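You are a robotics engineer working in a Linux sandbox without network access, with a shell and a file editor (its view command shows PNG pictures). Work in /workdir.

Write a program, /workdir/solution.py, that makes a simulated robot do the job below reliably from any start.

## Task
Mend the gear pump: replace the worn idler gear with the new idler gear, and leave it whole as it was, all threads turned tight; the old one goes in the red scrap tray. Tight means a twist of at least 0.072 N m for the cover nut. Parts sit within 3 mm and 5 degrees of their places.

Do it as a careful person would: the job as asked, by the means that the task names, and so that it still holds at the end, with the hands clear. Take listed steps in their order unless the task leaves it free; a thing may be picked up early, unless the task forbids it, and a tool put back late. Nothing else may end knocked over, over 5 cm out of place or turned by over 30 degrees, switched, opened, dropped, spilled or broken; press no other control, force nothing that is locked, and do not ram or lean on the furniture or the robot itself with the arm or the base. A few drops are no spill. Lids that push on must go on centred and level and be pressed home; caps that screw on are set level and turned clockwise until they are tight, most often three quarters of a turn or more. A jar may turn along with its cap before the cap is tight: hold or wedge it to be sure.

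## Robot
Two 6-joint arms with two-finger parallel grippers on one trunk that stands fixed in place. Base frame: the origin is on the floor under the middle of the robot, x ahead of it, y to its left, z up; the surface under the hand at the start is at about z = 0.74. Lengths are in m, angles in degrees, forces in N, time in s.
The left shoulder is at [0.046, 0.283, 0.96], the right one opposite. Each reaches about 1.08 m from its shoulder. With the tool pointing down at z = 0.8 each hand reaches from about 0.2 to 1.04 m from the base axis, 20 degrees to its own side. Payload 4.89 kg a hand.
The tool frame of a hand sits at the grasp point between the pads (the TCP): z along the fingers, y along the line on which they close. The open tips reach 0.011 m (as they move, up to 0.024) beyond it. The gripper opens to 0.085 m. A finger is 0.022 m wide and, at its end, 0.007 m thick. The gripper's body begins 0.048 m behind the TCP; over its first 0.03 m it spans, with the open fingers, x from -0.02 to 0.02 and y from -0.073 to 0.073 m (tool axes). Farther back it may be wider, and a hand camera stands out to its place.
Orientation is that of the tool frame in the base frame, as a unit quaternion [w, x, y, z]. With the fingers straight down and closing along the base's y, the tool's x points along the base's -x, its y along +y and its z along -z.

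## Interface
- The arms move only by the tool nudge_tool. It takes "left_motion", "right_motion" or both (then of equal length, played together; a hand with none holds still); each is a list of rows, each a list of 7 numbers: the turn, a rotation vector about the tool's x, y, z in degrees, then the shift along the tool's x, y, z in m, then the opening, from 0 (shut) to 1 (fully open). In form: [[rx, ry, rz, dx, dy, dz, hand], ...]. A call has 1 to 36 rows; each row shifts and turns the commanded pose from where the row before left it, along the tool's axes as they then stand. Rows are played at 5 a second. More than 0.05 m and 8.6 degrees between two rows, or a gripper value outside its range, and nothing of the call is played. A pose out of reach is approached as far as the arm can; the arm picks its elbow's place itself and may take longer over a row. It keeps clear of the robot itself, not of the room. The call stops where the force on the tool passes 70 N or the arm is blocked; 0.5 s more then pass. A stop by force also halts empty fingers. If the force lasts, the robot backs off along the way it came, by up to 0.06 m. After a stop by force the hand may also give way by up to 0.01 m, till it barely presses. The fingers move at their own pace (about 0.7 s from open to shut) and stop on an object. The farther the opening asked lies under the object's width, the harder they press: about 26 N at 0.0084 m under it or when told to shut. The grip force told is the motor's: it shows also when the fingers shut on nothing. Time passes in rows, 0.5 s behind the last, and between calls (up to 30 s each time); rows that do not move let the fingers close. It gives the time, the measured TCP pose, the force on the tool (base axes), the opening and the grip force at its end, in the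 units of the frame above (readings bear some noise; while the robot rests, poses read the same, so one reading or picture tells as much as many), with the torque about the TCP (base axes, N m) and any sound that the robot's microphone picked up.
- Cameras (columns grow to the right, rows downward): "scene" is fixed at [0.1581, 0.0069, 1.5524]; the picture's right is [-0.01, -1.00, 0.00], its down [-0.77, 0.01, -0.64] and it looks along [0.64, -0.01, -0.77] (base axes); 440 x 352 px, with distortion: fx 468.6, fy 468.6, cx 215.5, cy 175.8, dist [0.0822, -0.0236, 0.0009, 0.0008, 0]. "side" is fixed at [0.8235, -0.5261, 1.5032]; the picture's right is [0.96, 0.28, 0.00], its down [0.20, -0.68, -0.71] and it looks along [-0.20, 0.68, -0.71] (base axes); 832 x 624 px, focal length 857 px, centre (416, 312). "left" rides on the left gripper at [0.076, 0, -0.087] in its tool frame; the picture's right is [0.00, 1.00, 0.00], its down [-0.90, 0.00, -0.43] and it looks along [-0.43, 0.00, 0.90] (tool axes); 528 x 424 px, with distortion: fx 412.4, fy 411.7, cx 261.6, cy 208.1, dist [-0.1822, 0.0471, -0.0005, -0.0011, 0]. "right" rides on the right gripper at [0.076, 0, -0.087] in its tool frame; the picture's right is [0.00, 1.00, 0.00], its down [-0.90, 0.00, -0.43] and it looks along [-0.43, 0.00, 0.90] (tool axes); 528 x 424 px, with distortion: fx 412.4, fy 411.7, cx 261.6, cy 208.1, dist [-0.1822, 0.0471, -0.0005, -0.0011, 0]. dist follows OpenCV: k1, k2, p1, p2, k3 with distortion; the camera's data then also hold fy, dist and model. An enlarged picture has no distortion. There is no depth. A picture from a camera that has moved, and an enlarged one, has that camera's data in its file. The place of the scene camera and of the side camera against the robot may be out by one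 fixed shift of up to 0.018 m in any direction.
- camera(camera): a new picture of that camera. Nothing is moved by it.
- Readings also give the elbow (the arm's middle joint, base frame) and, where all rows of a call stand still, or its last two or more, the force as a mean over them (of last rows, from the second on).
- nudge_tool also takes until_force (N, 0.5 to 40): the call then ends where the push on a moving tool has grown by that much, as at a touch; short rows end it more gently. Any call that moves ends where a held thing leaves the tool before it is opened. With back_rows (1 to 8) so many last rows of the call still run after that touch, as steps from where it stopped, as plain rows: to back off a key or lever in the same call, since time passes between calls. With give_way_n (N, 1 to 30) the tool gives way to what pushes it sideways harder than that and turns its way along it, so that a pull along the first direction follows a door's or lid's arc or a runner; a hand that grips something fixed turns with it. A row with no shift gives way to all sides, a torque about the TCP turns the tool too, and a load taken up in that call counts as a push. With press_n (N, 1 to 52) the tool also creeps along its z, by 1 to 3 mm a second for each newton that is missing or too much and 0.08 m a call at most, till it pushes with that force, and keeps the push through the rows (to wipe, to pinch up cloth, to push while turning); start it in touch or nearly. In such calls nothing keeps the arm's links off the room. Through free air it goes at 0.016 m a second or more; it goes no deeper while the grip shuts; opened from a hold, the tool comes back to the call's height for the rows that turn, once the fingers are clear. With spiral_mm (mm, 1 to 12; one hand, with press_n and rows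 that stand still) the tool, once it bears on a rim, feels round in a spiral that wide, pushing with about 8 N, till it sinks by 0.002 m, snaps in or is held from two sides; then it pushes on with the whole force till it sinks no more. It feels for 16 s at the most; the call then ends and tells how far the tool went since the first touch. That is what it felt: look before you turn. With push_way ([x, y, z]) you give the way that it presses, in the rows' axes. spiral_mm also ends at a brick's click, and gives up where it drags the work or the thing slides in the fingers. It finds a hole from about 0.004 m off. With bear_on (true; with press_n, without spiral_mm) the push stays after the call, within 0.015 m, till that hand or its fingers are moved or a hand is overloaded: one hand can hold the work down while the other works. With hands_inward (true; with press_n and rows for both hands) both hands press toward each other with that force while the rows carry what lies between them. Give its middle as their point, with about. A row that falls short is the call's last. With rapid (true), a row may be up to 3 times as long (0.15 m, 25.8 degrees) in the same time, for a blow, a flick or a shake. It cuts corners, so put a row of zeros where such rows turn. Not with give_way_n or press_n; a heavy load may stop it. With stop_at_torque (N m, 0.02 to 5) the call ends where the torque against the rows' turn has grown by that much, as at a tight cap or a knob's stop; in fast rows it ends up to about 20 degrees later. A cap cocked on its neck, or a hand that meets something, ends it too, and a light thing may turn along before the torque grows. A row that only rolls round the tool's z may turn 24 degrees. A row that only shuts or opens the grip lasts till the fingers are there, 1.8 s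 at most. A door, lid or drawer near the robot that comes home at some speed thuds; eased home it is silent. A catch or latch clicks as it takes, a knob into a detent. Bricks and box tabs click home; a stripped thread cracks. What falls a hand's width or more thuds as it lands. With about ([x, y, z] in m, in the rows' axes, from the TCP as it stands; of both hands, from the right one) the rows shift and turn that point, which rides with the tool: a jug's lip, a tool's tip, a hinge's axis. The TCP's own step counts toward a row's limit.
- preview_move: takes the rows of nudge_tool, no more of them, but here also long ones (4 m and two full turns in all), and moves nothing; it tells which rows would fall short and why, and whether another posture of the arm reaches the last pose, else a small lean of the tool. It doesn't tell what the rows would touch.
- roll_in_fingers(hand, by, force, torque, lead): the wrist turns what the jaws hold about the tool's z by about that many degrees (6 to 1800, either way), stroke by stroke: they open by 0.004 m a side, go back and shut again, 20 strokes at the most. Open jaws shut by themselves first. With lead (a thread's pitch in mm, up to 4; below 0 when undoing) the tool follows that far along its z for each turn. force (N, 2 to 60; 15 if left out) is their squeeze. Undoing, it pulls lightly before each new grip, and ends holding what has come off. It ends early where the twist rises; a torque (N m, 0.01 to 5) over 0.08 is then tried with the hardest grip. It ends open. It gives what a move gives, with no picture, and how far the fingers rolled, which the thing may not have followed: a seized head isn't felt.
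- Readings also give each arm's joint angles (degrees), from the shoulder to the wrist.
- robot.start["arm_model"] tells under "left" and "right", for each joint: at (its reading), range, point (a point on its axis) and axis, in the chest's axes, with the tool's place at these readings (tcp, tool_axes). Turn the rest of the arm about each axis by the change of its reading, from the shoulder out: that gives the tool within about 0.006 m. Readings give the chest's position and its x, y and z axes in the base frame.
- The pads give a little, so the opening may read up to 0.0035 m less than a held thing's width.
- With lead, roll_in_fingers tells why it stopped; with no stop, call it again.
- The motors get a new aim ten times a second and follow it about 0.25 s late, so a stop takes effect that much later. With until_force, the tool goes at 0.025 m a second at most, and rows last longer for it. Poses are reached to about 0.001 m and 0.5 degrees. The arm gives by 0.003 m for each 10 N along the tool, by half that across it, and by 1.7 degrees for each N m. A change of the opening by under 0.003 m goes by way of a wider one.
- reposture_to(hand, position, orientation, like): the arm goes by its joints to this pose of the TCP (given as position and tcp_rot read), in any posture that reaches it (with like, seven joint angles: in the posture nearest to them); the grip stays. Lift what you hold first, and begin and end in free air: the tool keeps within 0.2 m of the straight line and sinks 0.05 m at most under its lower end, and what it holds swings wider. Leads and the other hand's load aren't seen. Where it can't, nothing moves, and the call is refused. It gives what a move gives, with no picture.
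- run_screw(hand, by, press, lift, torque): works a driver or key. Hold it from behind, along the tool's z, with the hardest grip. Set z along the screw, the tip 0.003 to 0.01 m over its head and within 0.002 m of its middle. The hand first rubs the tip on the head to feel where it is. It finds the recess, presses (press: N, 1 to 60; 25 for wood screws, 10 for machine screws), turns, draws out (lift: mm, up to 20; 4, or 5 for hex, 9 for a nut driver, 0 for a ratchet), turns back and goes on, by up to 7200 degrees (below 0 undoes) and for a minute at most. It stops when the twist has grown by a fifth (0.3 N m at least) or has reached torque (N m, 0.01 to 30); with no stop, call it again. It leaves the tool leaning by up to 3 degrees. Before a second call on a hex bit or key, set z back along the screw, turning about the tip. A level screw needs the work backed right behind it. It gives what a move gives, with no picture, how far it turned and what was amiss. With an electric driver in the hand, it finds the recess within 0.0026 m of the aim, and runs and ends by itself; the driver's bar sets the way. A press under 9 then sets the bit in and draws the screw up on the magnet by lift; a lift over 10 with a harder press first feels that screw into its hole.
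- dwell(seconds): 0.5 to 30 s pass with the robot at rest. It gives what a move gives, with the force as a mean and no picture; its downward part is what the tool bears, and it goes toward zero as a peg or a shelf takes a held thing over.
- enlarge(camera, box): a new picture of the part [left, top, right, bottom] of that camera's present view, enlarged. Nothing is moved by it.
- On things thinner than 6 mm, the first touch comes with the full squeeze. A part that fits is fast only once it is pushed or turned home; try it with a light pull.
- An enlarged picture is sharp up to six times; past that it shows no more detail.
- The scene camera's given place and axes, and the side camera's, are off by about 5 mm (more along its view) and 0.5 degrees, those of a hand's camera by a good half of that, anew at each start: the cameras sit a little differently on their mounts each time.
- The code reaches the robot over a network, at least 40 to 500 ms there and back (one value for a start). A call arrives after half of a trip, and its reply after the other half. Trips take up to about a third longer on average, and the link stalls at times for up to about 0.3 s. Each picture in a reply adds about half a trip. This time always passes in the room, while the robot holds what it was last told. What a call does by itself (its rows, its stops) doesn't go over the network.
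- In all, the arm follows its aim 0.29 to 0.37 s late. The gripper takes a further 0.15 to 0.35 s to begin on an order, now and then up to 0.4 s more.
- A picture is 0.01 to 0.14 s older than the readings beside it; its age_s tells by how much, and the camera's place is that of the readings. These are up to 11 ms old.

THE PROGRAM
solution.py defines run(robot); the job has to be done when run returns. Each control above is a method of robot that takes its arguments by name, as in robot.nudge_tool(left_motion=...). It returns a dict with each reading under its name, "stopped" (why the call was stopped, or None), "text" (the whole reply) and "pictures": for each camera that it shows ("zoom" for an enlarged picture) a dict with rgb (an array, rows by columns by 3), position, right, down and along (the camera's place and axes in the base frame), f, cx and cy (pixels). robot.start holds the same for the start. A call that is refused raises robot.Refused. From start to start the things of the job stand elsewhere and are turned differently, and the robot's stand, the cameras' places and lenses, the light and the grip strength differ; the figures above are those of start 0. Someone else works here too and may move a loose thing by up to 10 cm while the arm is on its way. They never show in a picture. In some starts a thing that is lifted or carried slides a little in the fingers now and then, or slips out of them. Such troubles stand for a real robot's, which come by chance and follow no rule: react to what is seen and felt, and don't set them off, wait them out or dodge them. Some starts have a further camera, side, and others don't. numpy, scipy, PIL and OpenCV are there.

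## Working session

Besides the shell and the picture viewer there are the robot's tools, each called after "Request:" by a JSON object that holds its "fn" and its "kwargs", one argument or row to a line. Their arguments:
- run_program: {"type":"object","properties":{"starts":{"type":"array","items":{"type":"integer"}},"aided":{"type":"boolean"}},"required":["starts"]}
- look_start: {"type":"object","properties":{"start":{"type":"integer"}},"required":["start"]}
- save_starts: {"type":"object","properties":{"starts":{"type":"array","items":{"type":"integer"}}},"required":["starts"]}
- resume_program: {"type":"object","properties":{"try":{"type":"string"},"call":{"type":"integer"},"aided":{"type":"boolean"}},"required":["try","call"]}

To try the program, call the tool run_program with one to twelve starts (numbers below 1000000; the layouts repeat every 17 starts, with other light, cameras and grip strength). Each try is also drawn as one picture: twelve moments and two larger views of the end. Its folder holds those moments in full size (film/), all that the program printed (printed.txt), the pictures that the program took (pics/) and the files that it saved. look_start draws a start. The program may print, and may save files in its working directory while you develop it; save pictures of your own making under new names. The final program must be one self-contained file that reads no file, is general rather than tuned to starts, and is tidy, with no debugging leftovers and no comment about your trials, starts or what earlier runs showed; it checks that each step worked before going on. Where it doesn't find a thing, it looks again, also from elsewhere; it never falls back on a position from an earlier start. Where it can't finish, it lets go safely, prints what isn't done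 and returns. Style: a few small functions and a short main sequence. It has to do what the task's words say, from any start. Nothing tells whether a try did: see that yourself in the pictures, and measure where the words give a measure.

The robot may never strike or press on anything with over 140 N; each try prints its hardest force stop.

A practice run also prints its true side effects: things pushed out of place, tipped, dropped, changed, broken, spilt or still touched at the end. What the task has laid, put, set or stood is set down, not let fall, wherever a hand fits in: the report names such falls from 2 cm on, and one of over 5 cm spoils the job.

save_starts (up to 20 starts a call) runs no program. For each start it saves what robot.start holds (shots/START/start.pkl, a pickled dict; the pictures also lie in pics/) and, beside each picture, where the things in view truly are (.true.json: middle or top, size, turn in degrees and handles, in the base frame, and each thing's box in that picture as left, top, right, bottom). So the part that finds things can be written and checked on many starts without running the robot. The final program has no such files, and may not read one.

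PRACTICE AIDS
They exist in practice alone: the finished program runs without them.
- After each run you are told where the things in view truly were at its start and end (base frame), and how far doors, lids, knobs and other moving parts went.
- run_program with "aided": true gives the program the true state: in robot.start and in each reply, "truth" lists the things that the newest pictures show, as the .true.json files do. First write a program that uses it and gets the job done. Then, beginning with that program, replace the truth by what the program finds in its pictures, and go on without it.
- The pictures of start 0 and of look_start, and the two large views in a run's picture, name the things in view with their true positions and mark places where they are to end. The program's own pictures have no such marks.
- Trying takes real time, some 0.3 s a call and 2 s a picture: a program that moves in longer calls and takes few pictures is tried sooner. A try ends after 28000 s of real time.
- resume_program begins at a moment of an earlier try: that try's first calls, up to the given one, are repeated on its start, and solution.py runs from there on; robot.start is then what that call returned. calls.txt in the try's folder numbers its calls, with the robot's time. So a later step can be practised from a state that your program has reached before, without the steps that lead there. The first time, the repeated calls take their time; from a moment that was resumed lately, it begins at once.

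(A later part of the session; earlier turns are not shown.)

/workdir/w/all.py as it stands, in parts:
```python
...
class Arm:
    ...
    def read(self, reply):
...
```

```bash
cd /workdir && wc -l src/* && cat src/*.py > w/all.py && python3 -c "exec(open('w/all.py').read()); print('loads')" && tail -22 src/60_job.py && ls runs | tail -3; cat runs/016_start0/printed.txt | head; ls runs/016_start0/pics | head -5; cat shots/*/pics/*scene*.true.json 2>/dev/null | head -30; ls shots
```

```text
  206 src/10_arm.py
  214 src/20_picture.py
  142 src/30_parts.py
  241 src/40_scene.py
  206 src/50_hand.py
  117 src/60_job.py
 1126 total
loads
            step(part)
        except Failed as trouble:
            print(f"withdrawing: {trouble}")


def run(robot):
    try:
        scene = Scene(robot)
    except Failed as trouble:
        return print(f"Nothing is done: {trouble}.")
    hand = Hand(scene)
    steps = [(take_off, part) for part in scene.nuts + [scene.cover]]
    steps += [(identify, scene.worn), (scrap, scene.worn), (put_in, scene.new), (put_in, scene.cover)]
    steps += [(screw_on, nut) for nut in scene.nuts[::-1]] + [(scrap, scene.worn)]
    try:
        while steps:
            insist(hand, *steps[0])
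            steps.pop(0)
        print("The pump is mended.")
    except Failed as trouble:
        print(f"Stopped: {trouble}. Not done:", "; ".join(f"{step.__name__}, {part.name}" for step, part in steps))
    withdraw(hand, steps[0][1] if steps else scene.worn)
016_start5
016_start7
016_start9
ended at 636.1 s, calls 314
000_left.json
000_left.png
000_right.json
000_right.png
000_scene.json
{"time_s": 0.0, "things": [{"name": "new idler gear", "centre": [0.834, -0.089, 0.79], "size": [0.037, 0.036, 0.052], "yaw": -29.0, "tilt": 0, "foot_top_z": [0.764, 0.816], "box": [250, 148, 268, 169]}, {"name": "pump cover", "centre": [0.694, -0.041, 0.827], "size": [0.098, 0.078, 0.019], "yaw": -45.0, "tilt": 0, "foot_top_z": [0.818, 0.837], "box": [211, 177, 271, 228]}, {"name": "cover nut", "centre": [0.645, -0.034, 0.836], "size": [0.016, 0.016, 0.02], "yaw": -45.0, "tilt": 0, "foot_top_z": [0.826, 0.846], "box": [234, 213, 243, 225]}, {"name": "cover nut", "centre": [0.687, 0.009, 0.836], "size": [0.016, 0.016, 0.02], "yaw": -45.0, "tilt": 0, "foot_top_z": [0.826, 0.846], "box": [211, 194, 220, 206]}, {"name": "cover nut", "centre": [0.701, -0.09, 0.836], "size": [0.016, 0.016, 0.02], "yaw": -45.0, "tilt": 0, "foot_top_z": [0.826, 0.846], "box": [262, 189, 270, 200]}, {"name": "cover nut", "centre": [0.744, -0.048, 0.836], "size": [0.016, 0.016, 0.02], "yaw": -45.0, "tilt": 0, "foot_top_z": [0.826, 0.846], "box": [240, 172, 248, 183]}, {"name": "scrap", "top": [0.593, 0.113, 0.744], "size": [0.114, 0.144], "yaw": -72.0}, {"name": "red scrap tray", "centre": [0.593, 0.113, 0.755], "size": [0.12, 0.15, 0.03], "yaw": -72.0, "tilt": 0, "foot_top_z": [0.74, 0.77], "box": [122, 223, 202, 311]}, {"name": "gear block", "centre": [0.886, -0.118, 0.758], "size": [0.17, 0.05, 0.036], "yaw":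 -29.0, "tilt": 0, "foot_top_z": [0.74, 0.776], "box": [243, 119, 295, 185]}, {"name": "leaflet", "centre": [0.925, 0.156, 0.873], "size": [0.42, 0.193, 0.265], "yaw": -47.0, "tilt": 0, "foot_top_z": [0.74, 1.005], "box": [51, -1, 243, 218]}]}{"time_s": 0.0, "things": [{"name": "new idler gear", "centre": [0.837, -0.071, 0.79], "size": [0.037, 0.036, 0.052], "yaw": -43.0, "tilt": 0, "foot_top_z": [0.764, 0.816], "box": [280, 260, 301, 285]}, {"name": "pump cover", "centre": [0.73, -0.006, 0.827], "size": [0.098, 0.078, 0.019], "yaw": -45.0, "tilt": 0, "foot_top_z": [0.818, 0.837], "box": [203, 218, 262, 262]}, {"name": "cover nut", "centre": [0.68, 0.001, 0.836], "size": [0.016, 0.016, 0.02], "yaw": -45.0, "tilt": 0, "foot_top_z": [0.826, 0.846], "box": [203, 227, 211, 238]}, {"name": "cover nut", "centre": [0.723, 0.044, 0.836], "size": [0.016, 0.016, 0.02], "yaw": -45.0, "tilt": 0, "foot_top_z": [0.826, 0.846], "box": [223, 211, 231, 223]}, {"name": "cover nut", "centre": [0.737, -0.055, 0.836], "size": [0.016, 0.016, 0.02], "yaw": -45.0, "tilt": 0, "foot_top_z": [0.826, 0.846], "box": [233, 246, 242, 258]}, {"name": "cover nut", "centre": [0.779, -0.013, 0.836], "size": [0.016, 0.016, 0.02], "yaw": -45.0, "tilt": 0, "foot_top_z": [0.826, 0.846], "box": [253, 229, 262, 241]}, {"name": "scrap", "top": [0.59, 0.103, 0.744], "size": [0.114, 0.144], "yaw": -24.0}, {"name": "red scrap tray", "centre": [0.59, 0.103, 0.755], "size": [0.12, 0.15, 0.03], "yaw": -24.0, "tilt": 0, "foot_top_z": [0.74, 0.77], "box": [127, 198, 201, 260]}, {"name": "leaflet", "centre": [0.972, 0.121, 0.873], "size": [0.42, 0.193, 0.265], "yaw": -48.0, "tilt": 0, "foot_top_z": [0.74, 1.005], "box": [237, 82, 444, 298]}]}{"time_s": 0.0, "things": [{"name": "new idler gear", "centre": [0.922, -0.076,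 0.79], "size": [0.037, 0.036, 0.052], "yaw": -72.0, "tilt": 0, "foot_top_z": [0.764, 0.816], "box": [327, 262, 351, 289]}, {"name": "pump cover", "centre": [0.694, -0.041, 0.827], "size": [0.098, 0.078, 0.019], "yaw": -45.0, "tilt": 0, "foot_top_z": [0.818, 0.837], "box": [173, 223, 241, 268]}, {"name": "cover nut", "centre": [0.645, -0.034, 0.836], "size": [0.016, 0.016, 0.02], "yaw": -45.0, "tilt": 0, "foot_top_z": [0.826, 0.846], "box": [174, 228, 184, 242]}, {"name": "cover nut", "centre": [0.687, 0.008, 0.836], "size": [0.016, 0.016, 0.02], "yaw": -45.0, "tilt": 0, "foot_top_z": [0.826, 0.846], "box": [199, 215, 209, 228]}, {"name": "cover nut", "centre": [0.701, -0.091, 0.836], "size": [0.016, 0.016, 0.02], "yaw": -45.0, "tilt": 0, "foot_top_z": [0.826, 0.846], "box": [204, 250, 214, 264]}, {"name": "cover nut", "centre": [0.744, -0.048, 0.836], "size": [0.016, 0.016, 0.02], "yaw": -45.0, "tilt": 0, "foot_top_z": [0.826, 0.846], "box": [230, 235, 240, 249]}, {"name": "scrap", "top": [0.633, 0.133, 0.744], "size": [0.114, 0.144], "yaw": -36.0}, {"name": "red scrap tray", "centre": [0.633, 0.133, 0.755], "size": [0.12, 0.15, 0.03], "yaw": -36.0, "tilt": 0, "foot_top_z": [0.74, 0.77], "box": [139, 190, 224, 246]}, {"name": "leaflet", "centre": [0.898, 0.188, 0.873], "size": [0.42, 0.193, 0.265], "yaw": -47.0, "tilt": 0, "foot_top_z": [0.74, 1.005], "box": [210, 69, 435, 280]}]}{"time_s": 0.0, "things": [{"name": "new idler gear", "centre": [0.766, 0.464, 0.79], "size": [0.037, 0.036, 0.052], "yaw": 23.0, "tilt": 0, "foot_top_z": [0.764, 0.816], "box": [212, 236, 229, 258]}, {"name": "pump cover", "centre": [0.62, 0.512, 0.827], "size": [0.098, 0.078, 0.019], "yaw": 0.0, "tilt": 0, "foot_top_z": [0.818, 0.837], "box": [220, 171, 258, 204]}, {"name": "cover nut", "centre":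 [0.58, 0.482, 0.836], "size": [0.016, 0.016, 0.02], "yaw": 0.0, "tilt": 0, "foot_top_z": [0.826, 0.846], "box": [221, 167, 228, 177]}, {"name": "cover nut", "centre": [0.58, 0.542, 0.836], "size": [0.016, 0.016, 0.02], "yaw": 0.0, "tilt": 0, "foot_top_z": [0.826, 0.846], "box": [247, 166, 254, 177]}, {"name": "cover nut", "centre": [0.66, 0.482, 0.836], "size": [0.016, 0.016, 0.02], "yaw": 0.0, "tilt": 0, "foot_top_z": [0.826, 0.846], "box": [223, 191, 230, 201]}, {"name": "cover nut", "centre": [0.66, 0.542, 0.836], "size": [0.016, 0.016, 0.02], "yaw": 0.0, "tilt": 0, "foot_top_z": [0.826, 0.846], "box": [249, 190, 257, 201]}, {"name": "scrap", "top": [0.422, 0.465, 0.744], "size": [0.114, 0.144], "yaw": 6.0}, {"name": "red scrap tray", "centre": [0.422, 0.465, 0.755], "size": [0.12, 0.15, 0.03], "yaw": 6.0, "tilt": 0, "foot_top_z": [0.74, 0.77], "box": [187, 137, 246, 175]}, {"name": "leaflet", "centre": [0.749, 0.79, 0.873], "size": [0.42, 0.193, 0.265], "yaw": 11.0, "tilt": 0, "foot_top_z": [0.74, 1.005], "box": [293, 94, 443, 355]}]}{"time_s": 0.0, "things": [{"name": "new idler gear", "centre": [0.812, 0.427, 0.79], "size": [0.037, 0.036, 0.052], "yaw": 23.0, "tilt": 0, "foot_top_z": [0.764, 0.816], "box": [290, 250, 309, 271]}, {"name": "pump cover", "centre": [0.62, 0.362, 0.827], "size": [0.098, 0.078, 0.019], "yaw": 0.0, "tilt": 0, "foot_top_z": [0.818, 0.837], "box": [204, 187, 252, 226]}, {"name": "cover nut", "centre": [0.58, 0.332, 0.836], "size": [0.016, 0.016, 0.02], "yaw": 0.0, "tilt": 0, "foot_top_z": [0.826, 0.846], "box": [205, 191, 212, 201]}, {"name": "cover nut", "centre": [0.58, 0.392, 0.836], "size": [0.016, 0.016, 0.02], "yaw": 0.0, "tilt": 0, "foot_top_z": [0.826, 0.846], "box": [226, 181, 233, 191]}, {"name": "cover nut", "centre": [0.66, 0.332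, 0.836], "size": [0.016, 0.016, 0.02], "yaw": 0.0, "tilt": 0, "foot_top_z": [0.826, 0.846], "box": [223, 213, 230, 224]}, {"name": "cover nut", "centre": [0.66, 0.392, 0.836], "size": [0.016, 0.016, 0.02], "yaw": 0.0, "tilt": 0, "foot_top_z": [0.826, 0.846], "box": [244, 203, 251, 213]}, {"name": "scrap", "top": [0.45, 0.382, 0.744], "size": [0.114, 0.144], "yaw": 6.0}, {"name": "red scrap tray", "centre": [0.45, 0.382, 0.755], "size": [0.12, 0.15, 0.03], "yaw": 6.0, "tilt": 0, "foot_top_z": [0.74, 0.77], "box": [168, 153, 234, 205]}, {"name": "leaflet", "centre": [0.724, 0.674, 0.873], "size": [0.42, 0.193, 0.265], "yaw": -3.0, "tilt": 0, "foot_top_z": [0.74, 1.005], "box": [273, 72, 442, 285]}]}{"time_s": 0.0, "things": [{"name": "new idler gear", "centre": [0.785, 0.492, 0.79], "size": [0.037, 0.036, 0.052], "yaw": -5.0, "tilt": 0, "foot_top_z": [0.764, 0.816], "box": [327, 248, 348, 271]}, {"name": "pump cover", "centre": [0.62, 0.462, 0.827], "size": [0.098, 0.078, 0.019], "yaw": 0.0, "tilt": 0, "foot_top_z": [0.818, 0.837], "box": [245, 196, 298, 234]}, {"name": "cover nut", "centre": [0.58, 0.432, 0.836], "size": [0.016, 0.016, 0.02], "yaw": 0.0, "tilt": 0, "foot_top_z": [0.826, 0.846], "box": [246, 201, 253, 212]}, {"name": "cover nut", "centre": [0.58, 0.492, 0.836], "size": [0.016, 0.016, 0.02], "yaw": 0.0, "tilt": 0, "foot_top_z": [0.826, 0.846], "box": [263, 190, 271, 200]}, {"name": "cover nut", "centre": [0.66, 0.432, 0.836], "size": [0.016, 0.016, 0.02], "yaw": 0.0, "tilt": 0, "foot_top_z": [0.826, 0.846], "box": [272, 220, 280, 231]}, {"name": "cover nut", "centre": [0.66, 0.492, 0.836], "size": [0.016, 0.016, 0.02], "yaw": 0.0, "tilt": 0, "foot_top_z": [0.826, 0.846], "box": [289, 208, 297, 218]}, {"name": "scrap", "top": [0.411, 0.469, 0.744], "size":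 [0.114, 0.144], "yaw": -8.0}, {"name": "red scrap tray", "centre": [0.411, 0.469, 0.755], "size": [0.12, 0.15, 0.03], "yaw": -8.0, "tilt": 0, "foot_top_z": [0.74, 0.77], "box": [180, 166, 247, 214]}, {"name": "leaflet", "centre": [0.603, 0.768, 0.873], "size": [0.42, 0.193, 0.265], "yaw": -5.0, "tilt": 0, "foot_top_z": [0.74, 1.005], "box": [263, 61, 442, 243]}]}{"time_s": 0.0, "things": [{"name": "new idler gear", "centre": [0.768, 0.472, 0.79], "size": [0.037, 0.036, 0.052], "yaw": -6.0, "tilt": 0, "foot_top_z": [0.764, 0.816], "box": [230, 151, 246, 171]}, {"name": "pump cover", "centre": [0.62, 0.412, 0.827], "size": [0.098, 0.078, 0.019], "yaw": 0.0, "tilt": 0, "foot_top_z": [0.818, 0.837], "box": [182, 179, 243, 226]}, {"name": "cover nut", "centre": [0.58, 0.382, 0.836], "size": [0.016, 0.016, 0.02], "yaw": 0.0, "tilt": 0, "foot_top_z": [0.826, 0.846], "box": [206, 210, 216, 223]}, {"name": "cover nut", "centre": [0.58, 0.442, 0.836], "size": [0.016, 0.016, 0.02], "yaw": 0.0, "tilt": 0, "foot_top_z": [0.826, 0.846], "box": [183, 194, 192, 206]}, {"name": "cover nut", "centre": [0.66, 0.382, 0.836], "size": [0.016, 0.016, 0.02], "yaw": 0.0, "tilt": 0, "foot_top_z": [0.826, 0.846], "box": [234, 187, 243, 199]}, {"name": "cover nut", "centre": [0.66, 0.442, 0.836], "size": [0.016, 0.016, 0.02], "yaw": 0.0, "tilt": 0, "foot_top_z": [0.826, 0.846], "box": [211, 173, 220, 185]}, {"name": "scrap", "top": [0.454, 0.399, 0.744], "size": [0.114, 0.144], "yaw": 0.0}, {"name": "leaflet", "centre": [0.586, 0.664, 0.873], "size": [0.42, 0.193, 0.265], "yaw": -9.0, "tilt": 0, "foot_top_z": [0.74, 1.005], "box": [-12, 33, 220, 252]}, {"name": "red scrap tray", "centre": [0.454, 0.399, 0.755], "size": [0.12, 0.15, 0.03], "yaw": 0.0, "tilt": 0, "foot_top_z": [0.74, 0.77], "box": [108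, 235, 207, 326]}]}{"time_s": 0.0, "things": [{"name": "new idler gear", "centre": [0.763, 0.402, 0.79], "size": [0.037, 0.036, 0.052], "yaw": -17.0, "tilt": 0, "foot_top_z": [0.764, 0.816], "box": [308, 267, 332, 293]}, {"name": "pump cover", "centre": [0.57, 0.412, 0.827], "size": [0.098, 0.078, 0.019], "yaw": 0.0, "tilt": 0, "foot_top_z": [0.818, 0.837], "box": [239, 192, 293, 227]}, {"name": "cover nut", "centre": [0.53, 0.382, 0.836], "size": [0.016, 0.016, 0.02], "yaw": 0.0, "tilt": 0, "foot_top_z": [0.826, 0.846], "box": [239, 192, 247, 203]}, {"name": "cover nut", "centre": [0.53, 0.442, 0.836], "size": [0.016, 0.016, 0.02], "yaw": 0.0, "tilt": 0, "foot_top_z": [0.826, 0.846], "box": [263, 185, 271, 196]}, {"name": "cover nut", "centre": [0.61, 0.382, 0.836], "size": [0.016, 0.016, 0.02], "yaw": 0.0, "tilt": 0, "foot_top_z": [0.826, 0.846], "box": [259, 212, 268, 223]}, {"name": "cover nut", "centre": [0.61, 0.442, 0.836], "size": [0.016, 0.016, 0.02], "yaw": 0.0, "tilt": 0, "foot_top_z": [0.826, 0.846], "box": [284, 204, 292, 215]}, {"name": "scrap", "top": [0.398, 0.412, 0.744], "size": [0.114, 0.144], "yaw": -9.0}, {"name": "leaflet", "centre": [0.591, 0.646, 0.873], "size": [0.42, 0.193, 0.265], "yaw": -3.0, "tilt": 0, "foot_top_z": [0.74, 1.005], "box": [270, 76, 442, 287]}, {"name": "red scrap tray", "centre": [0.398, 0.412, 0.755], "size": [0.12, 0.15, 0.03], "yaw": -9.0, "tilt": 0, "foot_top_z": [0.74, 0.77], "box": [191, 173, 260, 217]}]}{"time_s": 0.0, "things": [{"name": "new idler gear", "centre": [0.828, -0.121, 0.79], "size": [0.037, 0.036, 0.052], "yaw": -78.0, "tilt": 0, "foot_top_z": [0.764, 0.816], "box": [262, 261, 285, 286]}, {"name": "pump cover", "centre": [0.694, -0.041, 0.827], "size": [0.098, 0.078, 0.019], "yaw": -45.0, "tilt": 0, "foot_top_z":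 [0.818, 0.837], "box": [165, 209, 229, 259]}, {"name": "cover nut", "centre": [0.645, -0.034, 0.836], "size": [0.016, 0.016, 0.02], "yaw": -45.0, "tilt": 0, "foot_top_z": [0.826, 0.846], "box": [165, 221, 174, 233]}, {"name": "cover nut", "centre": [0.687, 0.009, 0.836], "size": [0.016, 0.016, 0.02], "yaw": -45.0, "tilt": 0, "foot_top_z": [0.826, 0.846], "box": [187, 202, 196, 215]}, {"name": "cover nut", "centre": [0.701, -0.09, 0.836], "size": [0.016, 0.016, 0.02], "yaw": -45.0, "tilt": 0, "foot_top_z": [0.826, 0.846], "box": [198, 243, 207, 256]}, {"name": "cover nut", "centre": [0.744, -0.048, 0.836], "size": [0.016, 0.016, 0.02], "yaw": -45.0, "tilt": 0, "foot_top_z": [0.826, 0.846], "box": [219, 223, 228, 236]}, {"name": "scrap", "top": [0.554, 0.081, 0.744], "size": [0.114, 0.144], "yaw": -28.0}, {"name": "red scrap tray", "centre": [0.554, 0.081, 0.755], "size": [0.12, 0.15, 0.03], "yaw": -28.0, "tilt": 0, "foot_top_z": [0.74, 0.77], "box": [85, 179, 168, 249]}]}{"time_s": 0.0, "things": [{"name": "new idler gear", "centre": [0.643, 0.511, 0.79], "size": [0.037, 0.036, 0.052], "yaw": -10.0, "tilt": 0, "foot_top_z": [0.764, 0.816], "box": [286, 213, 303, 234]}, {"name": "pump cover", "centre": [0.62, 0.362, 0.827], "size": [0.098, 0.078, 0.019], "yaw": 0.0, "tilt": 0, "foot_top_z": [0.818, 0.837], "box": [208, 210, 260, 246]}, {"name": "cover nut", "centre": [0.58, 0.332, 0.836], "size": [0.016, 0.016, 0.02], "yaw": 0.0, "tilt": 0, "foot_top_z": [0.826, 0.846], "box": [208, 211, 216, 221]}, {"name": "cover nut", "centre": [0.58, 0.392, 0.836], "size": [0.016, 0.016, 0.02], "yaw": 0.0, "tilt": 0, "foot_top_z": [0.826, 0.846], "box": [231, 204, 239, 214]}, {"name": "cover nut", "centre": [0.66, 0.332, 0.836], "size": [0.016, 0.016, 0.02], "yaw": 0.0, "tilt": 0, "foot_top_z":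 [0.826, 0.846], "box": [227, 231, 235, 243]}, {"name": "cover nut", "centre": [0.66, 0.392, 0.836], "size": [0.016, 0.016, 0.02], "yaw": 0.0, "tilt": 0, "foot_top_z": [0.826, 0.846], "box": [252, 222, 260, 234]}, {"name": "scrap", "top": [0.463, 0.351, 0.744], "size": [0.114, 0.144], "yaw": -4.0}, {"name": "red scrap tray", "centre": [0.463, 0.351, 0.755], "size": [0.12, 0.15, 0.03], "yaw": -4.0, "tilt": 0, "foot_top_z": [0.74, 0.77], "box": [160, 193, 229, 241]}, {"name": "leaflet", "centre": [0.655, 0.666, 0.873], "size": [0.42, 0.193, 0.265], "yaw": 4.0, "tilt": 0, "foot_top_z": [0.74, 1.005], "box": [262, 92, 442, 298]}, {"name": "gear block", "centre": [0.702, 0.5, 0.758], "size": [0.17, 0.05, 0.036], "yaw": -10.0, "tilt": 0, "foot_top_z": [0.74, 0.776], "box": [278, 224, 341, 289]}]}{"time_s": 0.0, "things": [{"name": "new idler gear", "centre": [0.715, 0.524, 0.79], "size": [0.037, 0.036, 0.052], "yaw": -25.0, "tilt": 0, "foot_top_z": [0.764, 0.816], "box": [341, 265, 366, 291]}, {"name": "pump cover", "centre": [0.57, 0.412, 0.827], "size": [0.098, 0.078, 0.019], "yaw": 0.0, "tilt": 0, "foot_top_z": [0.818, 0.837], "box": [233, 215, 290, 255]}, {"name": "cover nut", "centre": [0.53, 0.382, 0.836], "size": [0.016, 0.016, 0.02], "yaw": 0.0, "tilt": 0, "foot_top_z": [0.826, 0.846], "box": [234, 216, 243, 227]}, {"name": "cover nut", "centre": [0.53, 0.442, 0.836], "size": [0.016, 0.016, 0.02], "yaw": 0.0, "tilt": 0, "foot_top_z": [0.826, 0.846], "box": [260, 209, 268, 220]}, {"name": "cover nut", "centre": [0.61, 0.382, 0.836], "size": [0.016, 0.016, 0.02], "yaw": 0.0, "tilt": 0, "foot_top_z": [0.826, 0.846], "box": [253, 239, 262, 252]}, {"name": "cover nut", "centre": [0.61, 0.442, 0.836], "size": [0.016, 0.016, 0.02], "yaw": 0.0, "tilt": 0, "foot_top_z": [0.826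, 0.846], "box": [280, 231, 289, 243]}, {"name": "scrap", "top": [0.409, 0.381, 0.744], "size": [0.114, 0.144], "yaw": 27.0}, {"name": "leaflet", "centre": [0.533, 0.681, 0.873], "size": [0.42, 0.193, 0.265], "yaw": 3.0, "tilt": 0, "foot_top_z": [0.74, 1.005], "box": [268, 84, 442, 299]}, {"name": "red scrap tray", "centre": [0.409, 0.381, 0.755], "size": [0.12, 0.15, 0.03], "yaw": 27.0, "tilt": 0, "foot_top_z": [0.74, 0.77], "box": [175, 193, 252, 250]}]}{"time_s": 0.0, "things": [{"name": "new idler gear", "centre": [0.867, -0.125, 0.79], "size": [0.037, 0.036, 0.052], "yaw": -51.0, "tilt": 0, "foot_top_z": [0.764, 0.816], "box": [226, 137, 242, 157]}, {"name": "pump cover", "centre": [0.694, -0.041, 0.827], "size": [0.098, 0.078, 0.019], "yaw": -45.0, "tilt": 0, "foot_top_z": [0.818, 0.837], "box": [181, 180, 241, 231]}, {"name": "cover nut", "centre": [0.645, -0.034, 0.836], "size": [0.016, 0.016, 0.02], "yaw": -45.0, "tilt": 0, "foot_top_z": [0.826, 0.846], "box": [208, 215, 217, 227]}, {"name": "cover nut", "centre": [0.687, 0.008, 0.836], "size": [0.016, 0.016, 0.02], "yaw": -45.0, "tilt": 0, "foot_top_z": [0.826, 0.846], "box": [182, 201, 190, 213]}, {"name": "cover nut", "centre": [0.701, -0.091, 0.836], "size": [0.016, 0.016, 0.02], "yaw": -45.0, "tilt": 0, "foot_top_z": [0.826, 0.846], "box": [232, 187, 241, 199]}, {"name": "cover nut", "centre": [0.744, -0.048, 0.836], "size": [0.016, 0.016, 0.02], "yaw": -45.0, "tilt": 0, "foot_top_z": [0.826, 0.846], "box": [206, 174, 215, 185]}, {"name": "scrap", "top": [0.621, 0.11, 0.744], "size": [0.114, 0.144], "yaw": -57.0}, {"name": "red scrap tray", "centre": [0.621, 0.11, 0.755], "size": [0.12, 0.15, 0.03], "yaw": -57.0, "tilt": 0, "foot_top_z": [0.74, 0.77], "box": [90, 225, 188, 318]}]}{"time_s": 0.0, "things": [{"name":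 "new idler gear", "centre": [0.743, 0.468, 0.79], "size": [0.037, 0.036, 0.052], "yaw": 4.0, "tilt": 0, "foot_top_z": [0.764, 0.816], "box": [248, 181, 264, 199]}, {"name": "pump cover", "centre": [0.57, 0.512, 0.827], "size": [0.098, 0.078, 0.019], "yaw": 0.0, "tilt": 0, "foot_top_z": [0.818, 0.837], "box": [159, 182, 212, 220]}, {"name": "cover nut", "centre": [0.53, 0.482, 0.836], "size": [0.016, 0.016, 0.02], "yaw": 0.0, "tilt": 0, "foot_top_z": [0.826, 0.846], "box": [174, 206, 182, 217]}, {"name": "cover nut", "centre": [0.53, 0.542, 0.836], "size": [0.016, 0.016, 0.02], "yaw": 0.0, "tilt": 0, "foot_top_z": [0.826, 0.846], "box": [159, 191, 167, 201]}, {"name": "cover nut", "centre": [0.61, 0.482, 0.836], "size": [0.016, 0.016, 0.02], "yaw": 0.0, "tilt": 0, "foot_top_z": [0.826, 0.846], "box": [203, 191, 211, 202]}, {"name": "cover nut", "centre": [0.61, 0.542, 0.836], "size": [0.016, 0.016, 0.02], "yaw": 0.0, "tilt": 0, "foot_top_z": [0.826, 0.846], "box": [189, 177, 196, 186]}, {"name": "scrap", "top": [0.368, 0.516, 0.744], "size": [0.114, 0.144], "yaw": -13.0}, {"name": "red scrap tray", "centre": [0.368, 0.516, 0.755], "size": [0.12, 0.15, 0.03], "yaw": -13.0, "tilt": 0, "foot_top_z": [0.74, 0.77], "box": [71, 225, 144, 299]}, {"name": "leaflet", "centre": [0.657, 0.746, 0.873], "size": [0.42, 0.193, 0.265], "yaw": 5.0, "tilt": 0, "foot_top_z": [0.74, 1.005], "box": [70, 38, 244, 215]}]}{"time_s": 0.0, "things": [{"name": "new idler gear", "centre": [0.633, -0.266, 0.79], "size": [0.037, 0.036, 0.052], "yaw": -35.0, "tilt": 0, "foot_top_z": [0.764, 0.816], "box": [288, 207, 307, 229]}, {"name": "pump cover", "centre": [0.624, -0.112, 0.827], "size": [0.098, 0.078, 0.019], "yaw": -45.0, "tilt": 0, "foot_top_z": [0.818, 0.837], "box": [194, 192, 253, 230]}, {"name":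 "cover nut", "centre": [0.574, -0.105, 0.836], "size": [0.016, 0.016, 0.02], "yaw": -45.0, "tilt": 0, "foot_top_z": [0.826, 0.846], "box": [216, 214, 224, 226]}, {"name": "cover nut", "centre": [0.617, -0.062, 0.836], "size": [0.016, 0.016, 0.02], "yaw": -45.0, "tilt": 0, "foot_top_z": [0.826, 0.846], "box": [194, 201, 203, 213]}, {"name": "cover nut", "centre": [0.631, -0.161, 0.836], "size": [0.016, 0.016, 0.02], "yaw": -45.0, "tilt": 0, "foot_top_z": [0.826, 0.846], "box": [243, 196, 252, 208]}, {"name": "cover nut", "centre": [0.673, -0.119, 0.836], "size": [0.016, 0.016, 0.02], "yaw": -45.0, "tilt": 0, "foot_top_z": [0.826, 0.846], "box": [222, 185, 230, 196]}, {"name": "scrap", "top": [0.523, 0.076, 0.744], "size": [0.114, 0.144], "yaw": -57.0}, {"name": "red scrap tray", "centre": [0.523, 0.076, 0.755], "size": [0.12, 0.15, 0.03], "yaw": -57.0, "tilt": 0, "foot_top_z": [0.74, 0.77], "box": [81, 235, 171, 314]}, {"name": "gear block", "centre": [0.682, -0.3, 0.758], "size": [0.17, 0.05, 0.036], "yaw": -35.0, "tilt": 0, "foot_top_z": [0.74, 0.776], "box": [279, 188, 335, 248]}]}{"time_s": 0.0, "things": [{"name": "new idler gear", "centre": [0.685, -0.27, 0.79], "size": [0.037, 0.036, 0.052], "yaw": -42.0, "tilt": 0, "foot_top_z": [0.764, 0.816], "box": [312, 182, 332, 205]}, {"name": "pump cover", "centre": [0.659, -0.076, 0.827], "size": [0.098, 0.078, 0.019], "yaw": -45.0, "tilt": 0, "foot_top_z": [0.818, 0.837], "box": [195, 173, 257, 223]}, {"name": "cover nut", "centre": [0.61, -0.069, 0.836], "size": [0.016, 0.016, 0.02], "yaw": -45.0, "tilt": 0, "foot_top_z": [0.826, 0.846], "box": [219, 207, 228, 219]}, {"name": "cover nut", "centre": [0.652, -0.027, 0.836], "size": [0.016, 0.016, 0.02], "yaw": -45.0, "tilt": 0, "foot_top_z": [0.826, 0.846], "box": [196, 190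, 205, 202]}, {"name": "cover nut", "centre": [0.666, -0.126, 0.836], "size": [0.016, 0.016, 0.02], "yaw": -45.0, "tilt": 0, "foot_top_z": [0.826, 0.846], "box": [247, 183, 256, 194]}, {"name": "cover nut", "centre": [0.709, -0.083, 0.836], "size": [0.016, 0.016, 0.02], "yaw": -45.0, "tilt": 0, "foot_top_z": [0.826, 0.846], "box": [224, 167, 232, 179]}, {"name": "scrap", "top": [0.521, 0.028, 0.744], "size": [0.114, 0.144], "yaw": -59.0}, {"name": "gear block", "centre": [0.73, -0.31, 0.758], "size": [0.17, 0.05, 0.036], "yaw": -42.0, "tilt": 0, "foot_top_z": [0.74, 0.776], "box": [301, 153, 367, 223]}, {"name": "red scrap tray", "centre": [0.521, 0.028, 0.755], "size": [0.12, 0.15, 0.03], "yaw": -59.0, "tilt": 0, "foot_top_z": [0.74, 0.77], "box": [124, 234, 219, 332]}, {"name": "leaflet", "centre": [0.92, -0.019, 0.873], "size": [0.42, 0.193, 0.265], "yaw": -45.0, "tilt": 0, "foot_top_z": [0.74, 1.005], "box": [89, -4, 283, 206]}]}{"time_s": 0.0, "things": [{"name": "new idler gear", "centre": [0.822, -0.097, 0.79], "size": [0.037, 0.036, 0.052], "yaw": -64.0, "tilt": 0, "foot_top_z": [0.764, 0.816], "box": [278, 300, 304, 331]}, {"name": "pump cover", "centre": [0.765, 0.03, 0.827], "size": [0.098, 0.078, 0.019], "yaw": -45.0, "tilt": 0, "foot_top_z": [0.818, 0.837], "box": [226, 214, 294, 266]}, {"name": "cover nut", "centre": [0.716, 0.037, 0.836], "size": [0.016, 0.016, 0.02], "yaw": -45.0, "tilt": 0, "foot_top_z": [0.826, 0.846], "box": [227, 220, 236, 233]}, {"name": "cover nut", "centre": [0.758, 0.079, 0.836], "size": [0.016, 0.016, 0.02], "yaw": -45.0, "tilt": 0, "foot_top_z": [0.826, 0.846], "box": [252, 207, 262, 220]}, {"name": "cover nut", "centre": [0.772, -0.02, 0.836], "size": [0.016, 0.016, 0.02], "yaw": -45.0, "tilt": 0, "foot_top_z": [0.826, 0.846],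 "box": [256, 247, 267, 262]}, {"name": "cover nut", "centre": [0.815, 0.023, 0.836], "size": [0.016, 0.016, 0.02], "yaw": -45.0, "tilt": 0, "foot_top_z": [0.826, 0.846], "box": [283, 232, 293, 246]}, {"name": "scrap", "top": [0.606, 0.157, 0.744], "size": [0.114, 0.144], "yaw": -45.0}, {"name": "red scrap tray", "centre": [0.606, 0.157, 0.755], "size": [0.12, 0.15, 0.03], "yaw": -45.0, "tilt": 0, "foot_top_z": [0.74, 0.77], "box": [142, 180, 229, 244]}, {"name": "gear block", "centre": [0.848, -0.151, 0.758], "size": [0.17, 0.05, 0.036], "yaw": -64.0, "tilt": 0, "foot_top_z": [0.74, 0.776], "box": [266, 309, 325, 355]}]}{"time_s": 0.0, "things": [{"name": "new idler gear", "centre": [0.726, 0.498, 0.79], "size": [0.037, 0.036, 0.052], "yaw": -25.0, "tilt": 0, "foot_top_z": [0.764, 0.816], "box": [206, 155, 220, 174]}, {"name": "pump cover", "centre": [0.57, 0.362, 0.827], "size": [0.098, 0.078, 0.019], "yaw": 0.0, "tilt": 0, "foot_top_z": [0.818, 0.837], "box": [182, 193, 241, 234]}, {"name": "cover nut", "centre": [0.53, 0.332, 0.836], "size": [0.016, 0.016, 0.02], "yaw": 0.0, "tilt": 0, "foot_top_z": [0.826, 0.846], "box": [204, 218, 213, 230]}, {"name": "cover nut", "centre": [0.53, 0.392, 0.836], "size": [0.016, 0.016, 0.02], "yaw": 0.0, "tilt": 0, "foot_top_z": [0.826, 0.846], "box": [182, 205, 191, 216]}, {"name": "cover nut", "centre": [0.61, 0.332, 0.836], "size": [0.016, 0.016, 0.02], "yaw": 0.0, "tilt": 0, "foot_top_z": [0.826, 0.846], "box": [231, 198, 240, 210]}, {"name": "cover nut", "centre": [0.61, 0.392, 0.836], "size": [0.016, 0.016, 0.02], "yaw": 0.0, "tilt": 0, "foot_top_z": [0.826, 0.846], "box": [210, 186, 217, 197]}, {"name": "scrap", "top": [0.39, 0.419, 0.744], "size": [0.114, 0.144], "yaw": 13.0}, {"name": "leaflet", "centre": [0.517, 0.675, 0.873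], "size": [0.42, 0.193, 0.265], "yaw": -2.0, "tilt": 0, "foot_top_z": [0.74, 1.005], "box": [-12, 55, 191, 258]}, {"name": "red scrap tray", "centre": [0.39, 0.419, 0.755], "size": [0.12, 0.15, 0.03], "yaw": 13.0, "tilt": 0, "foot_top_z": [0.74, 0.77], "box": [77, 235, 175, 312]}]}0
1
10
11
12
13
14
15
16
2
3
4
5
6
7
8
9
```

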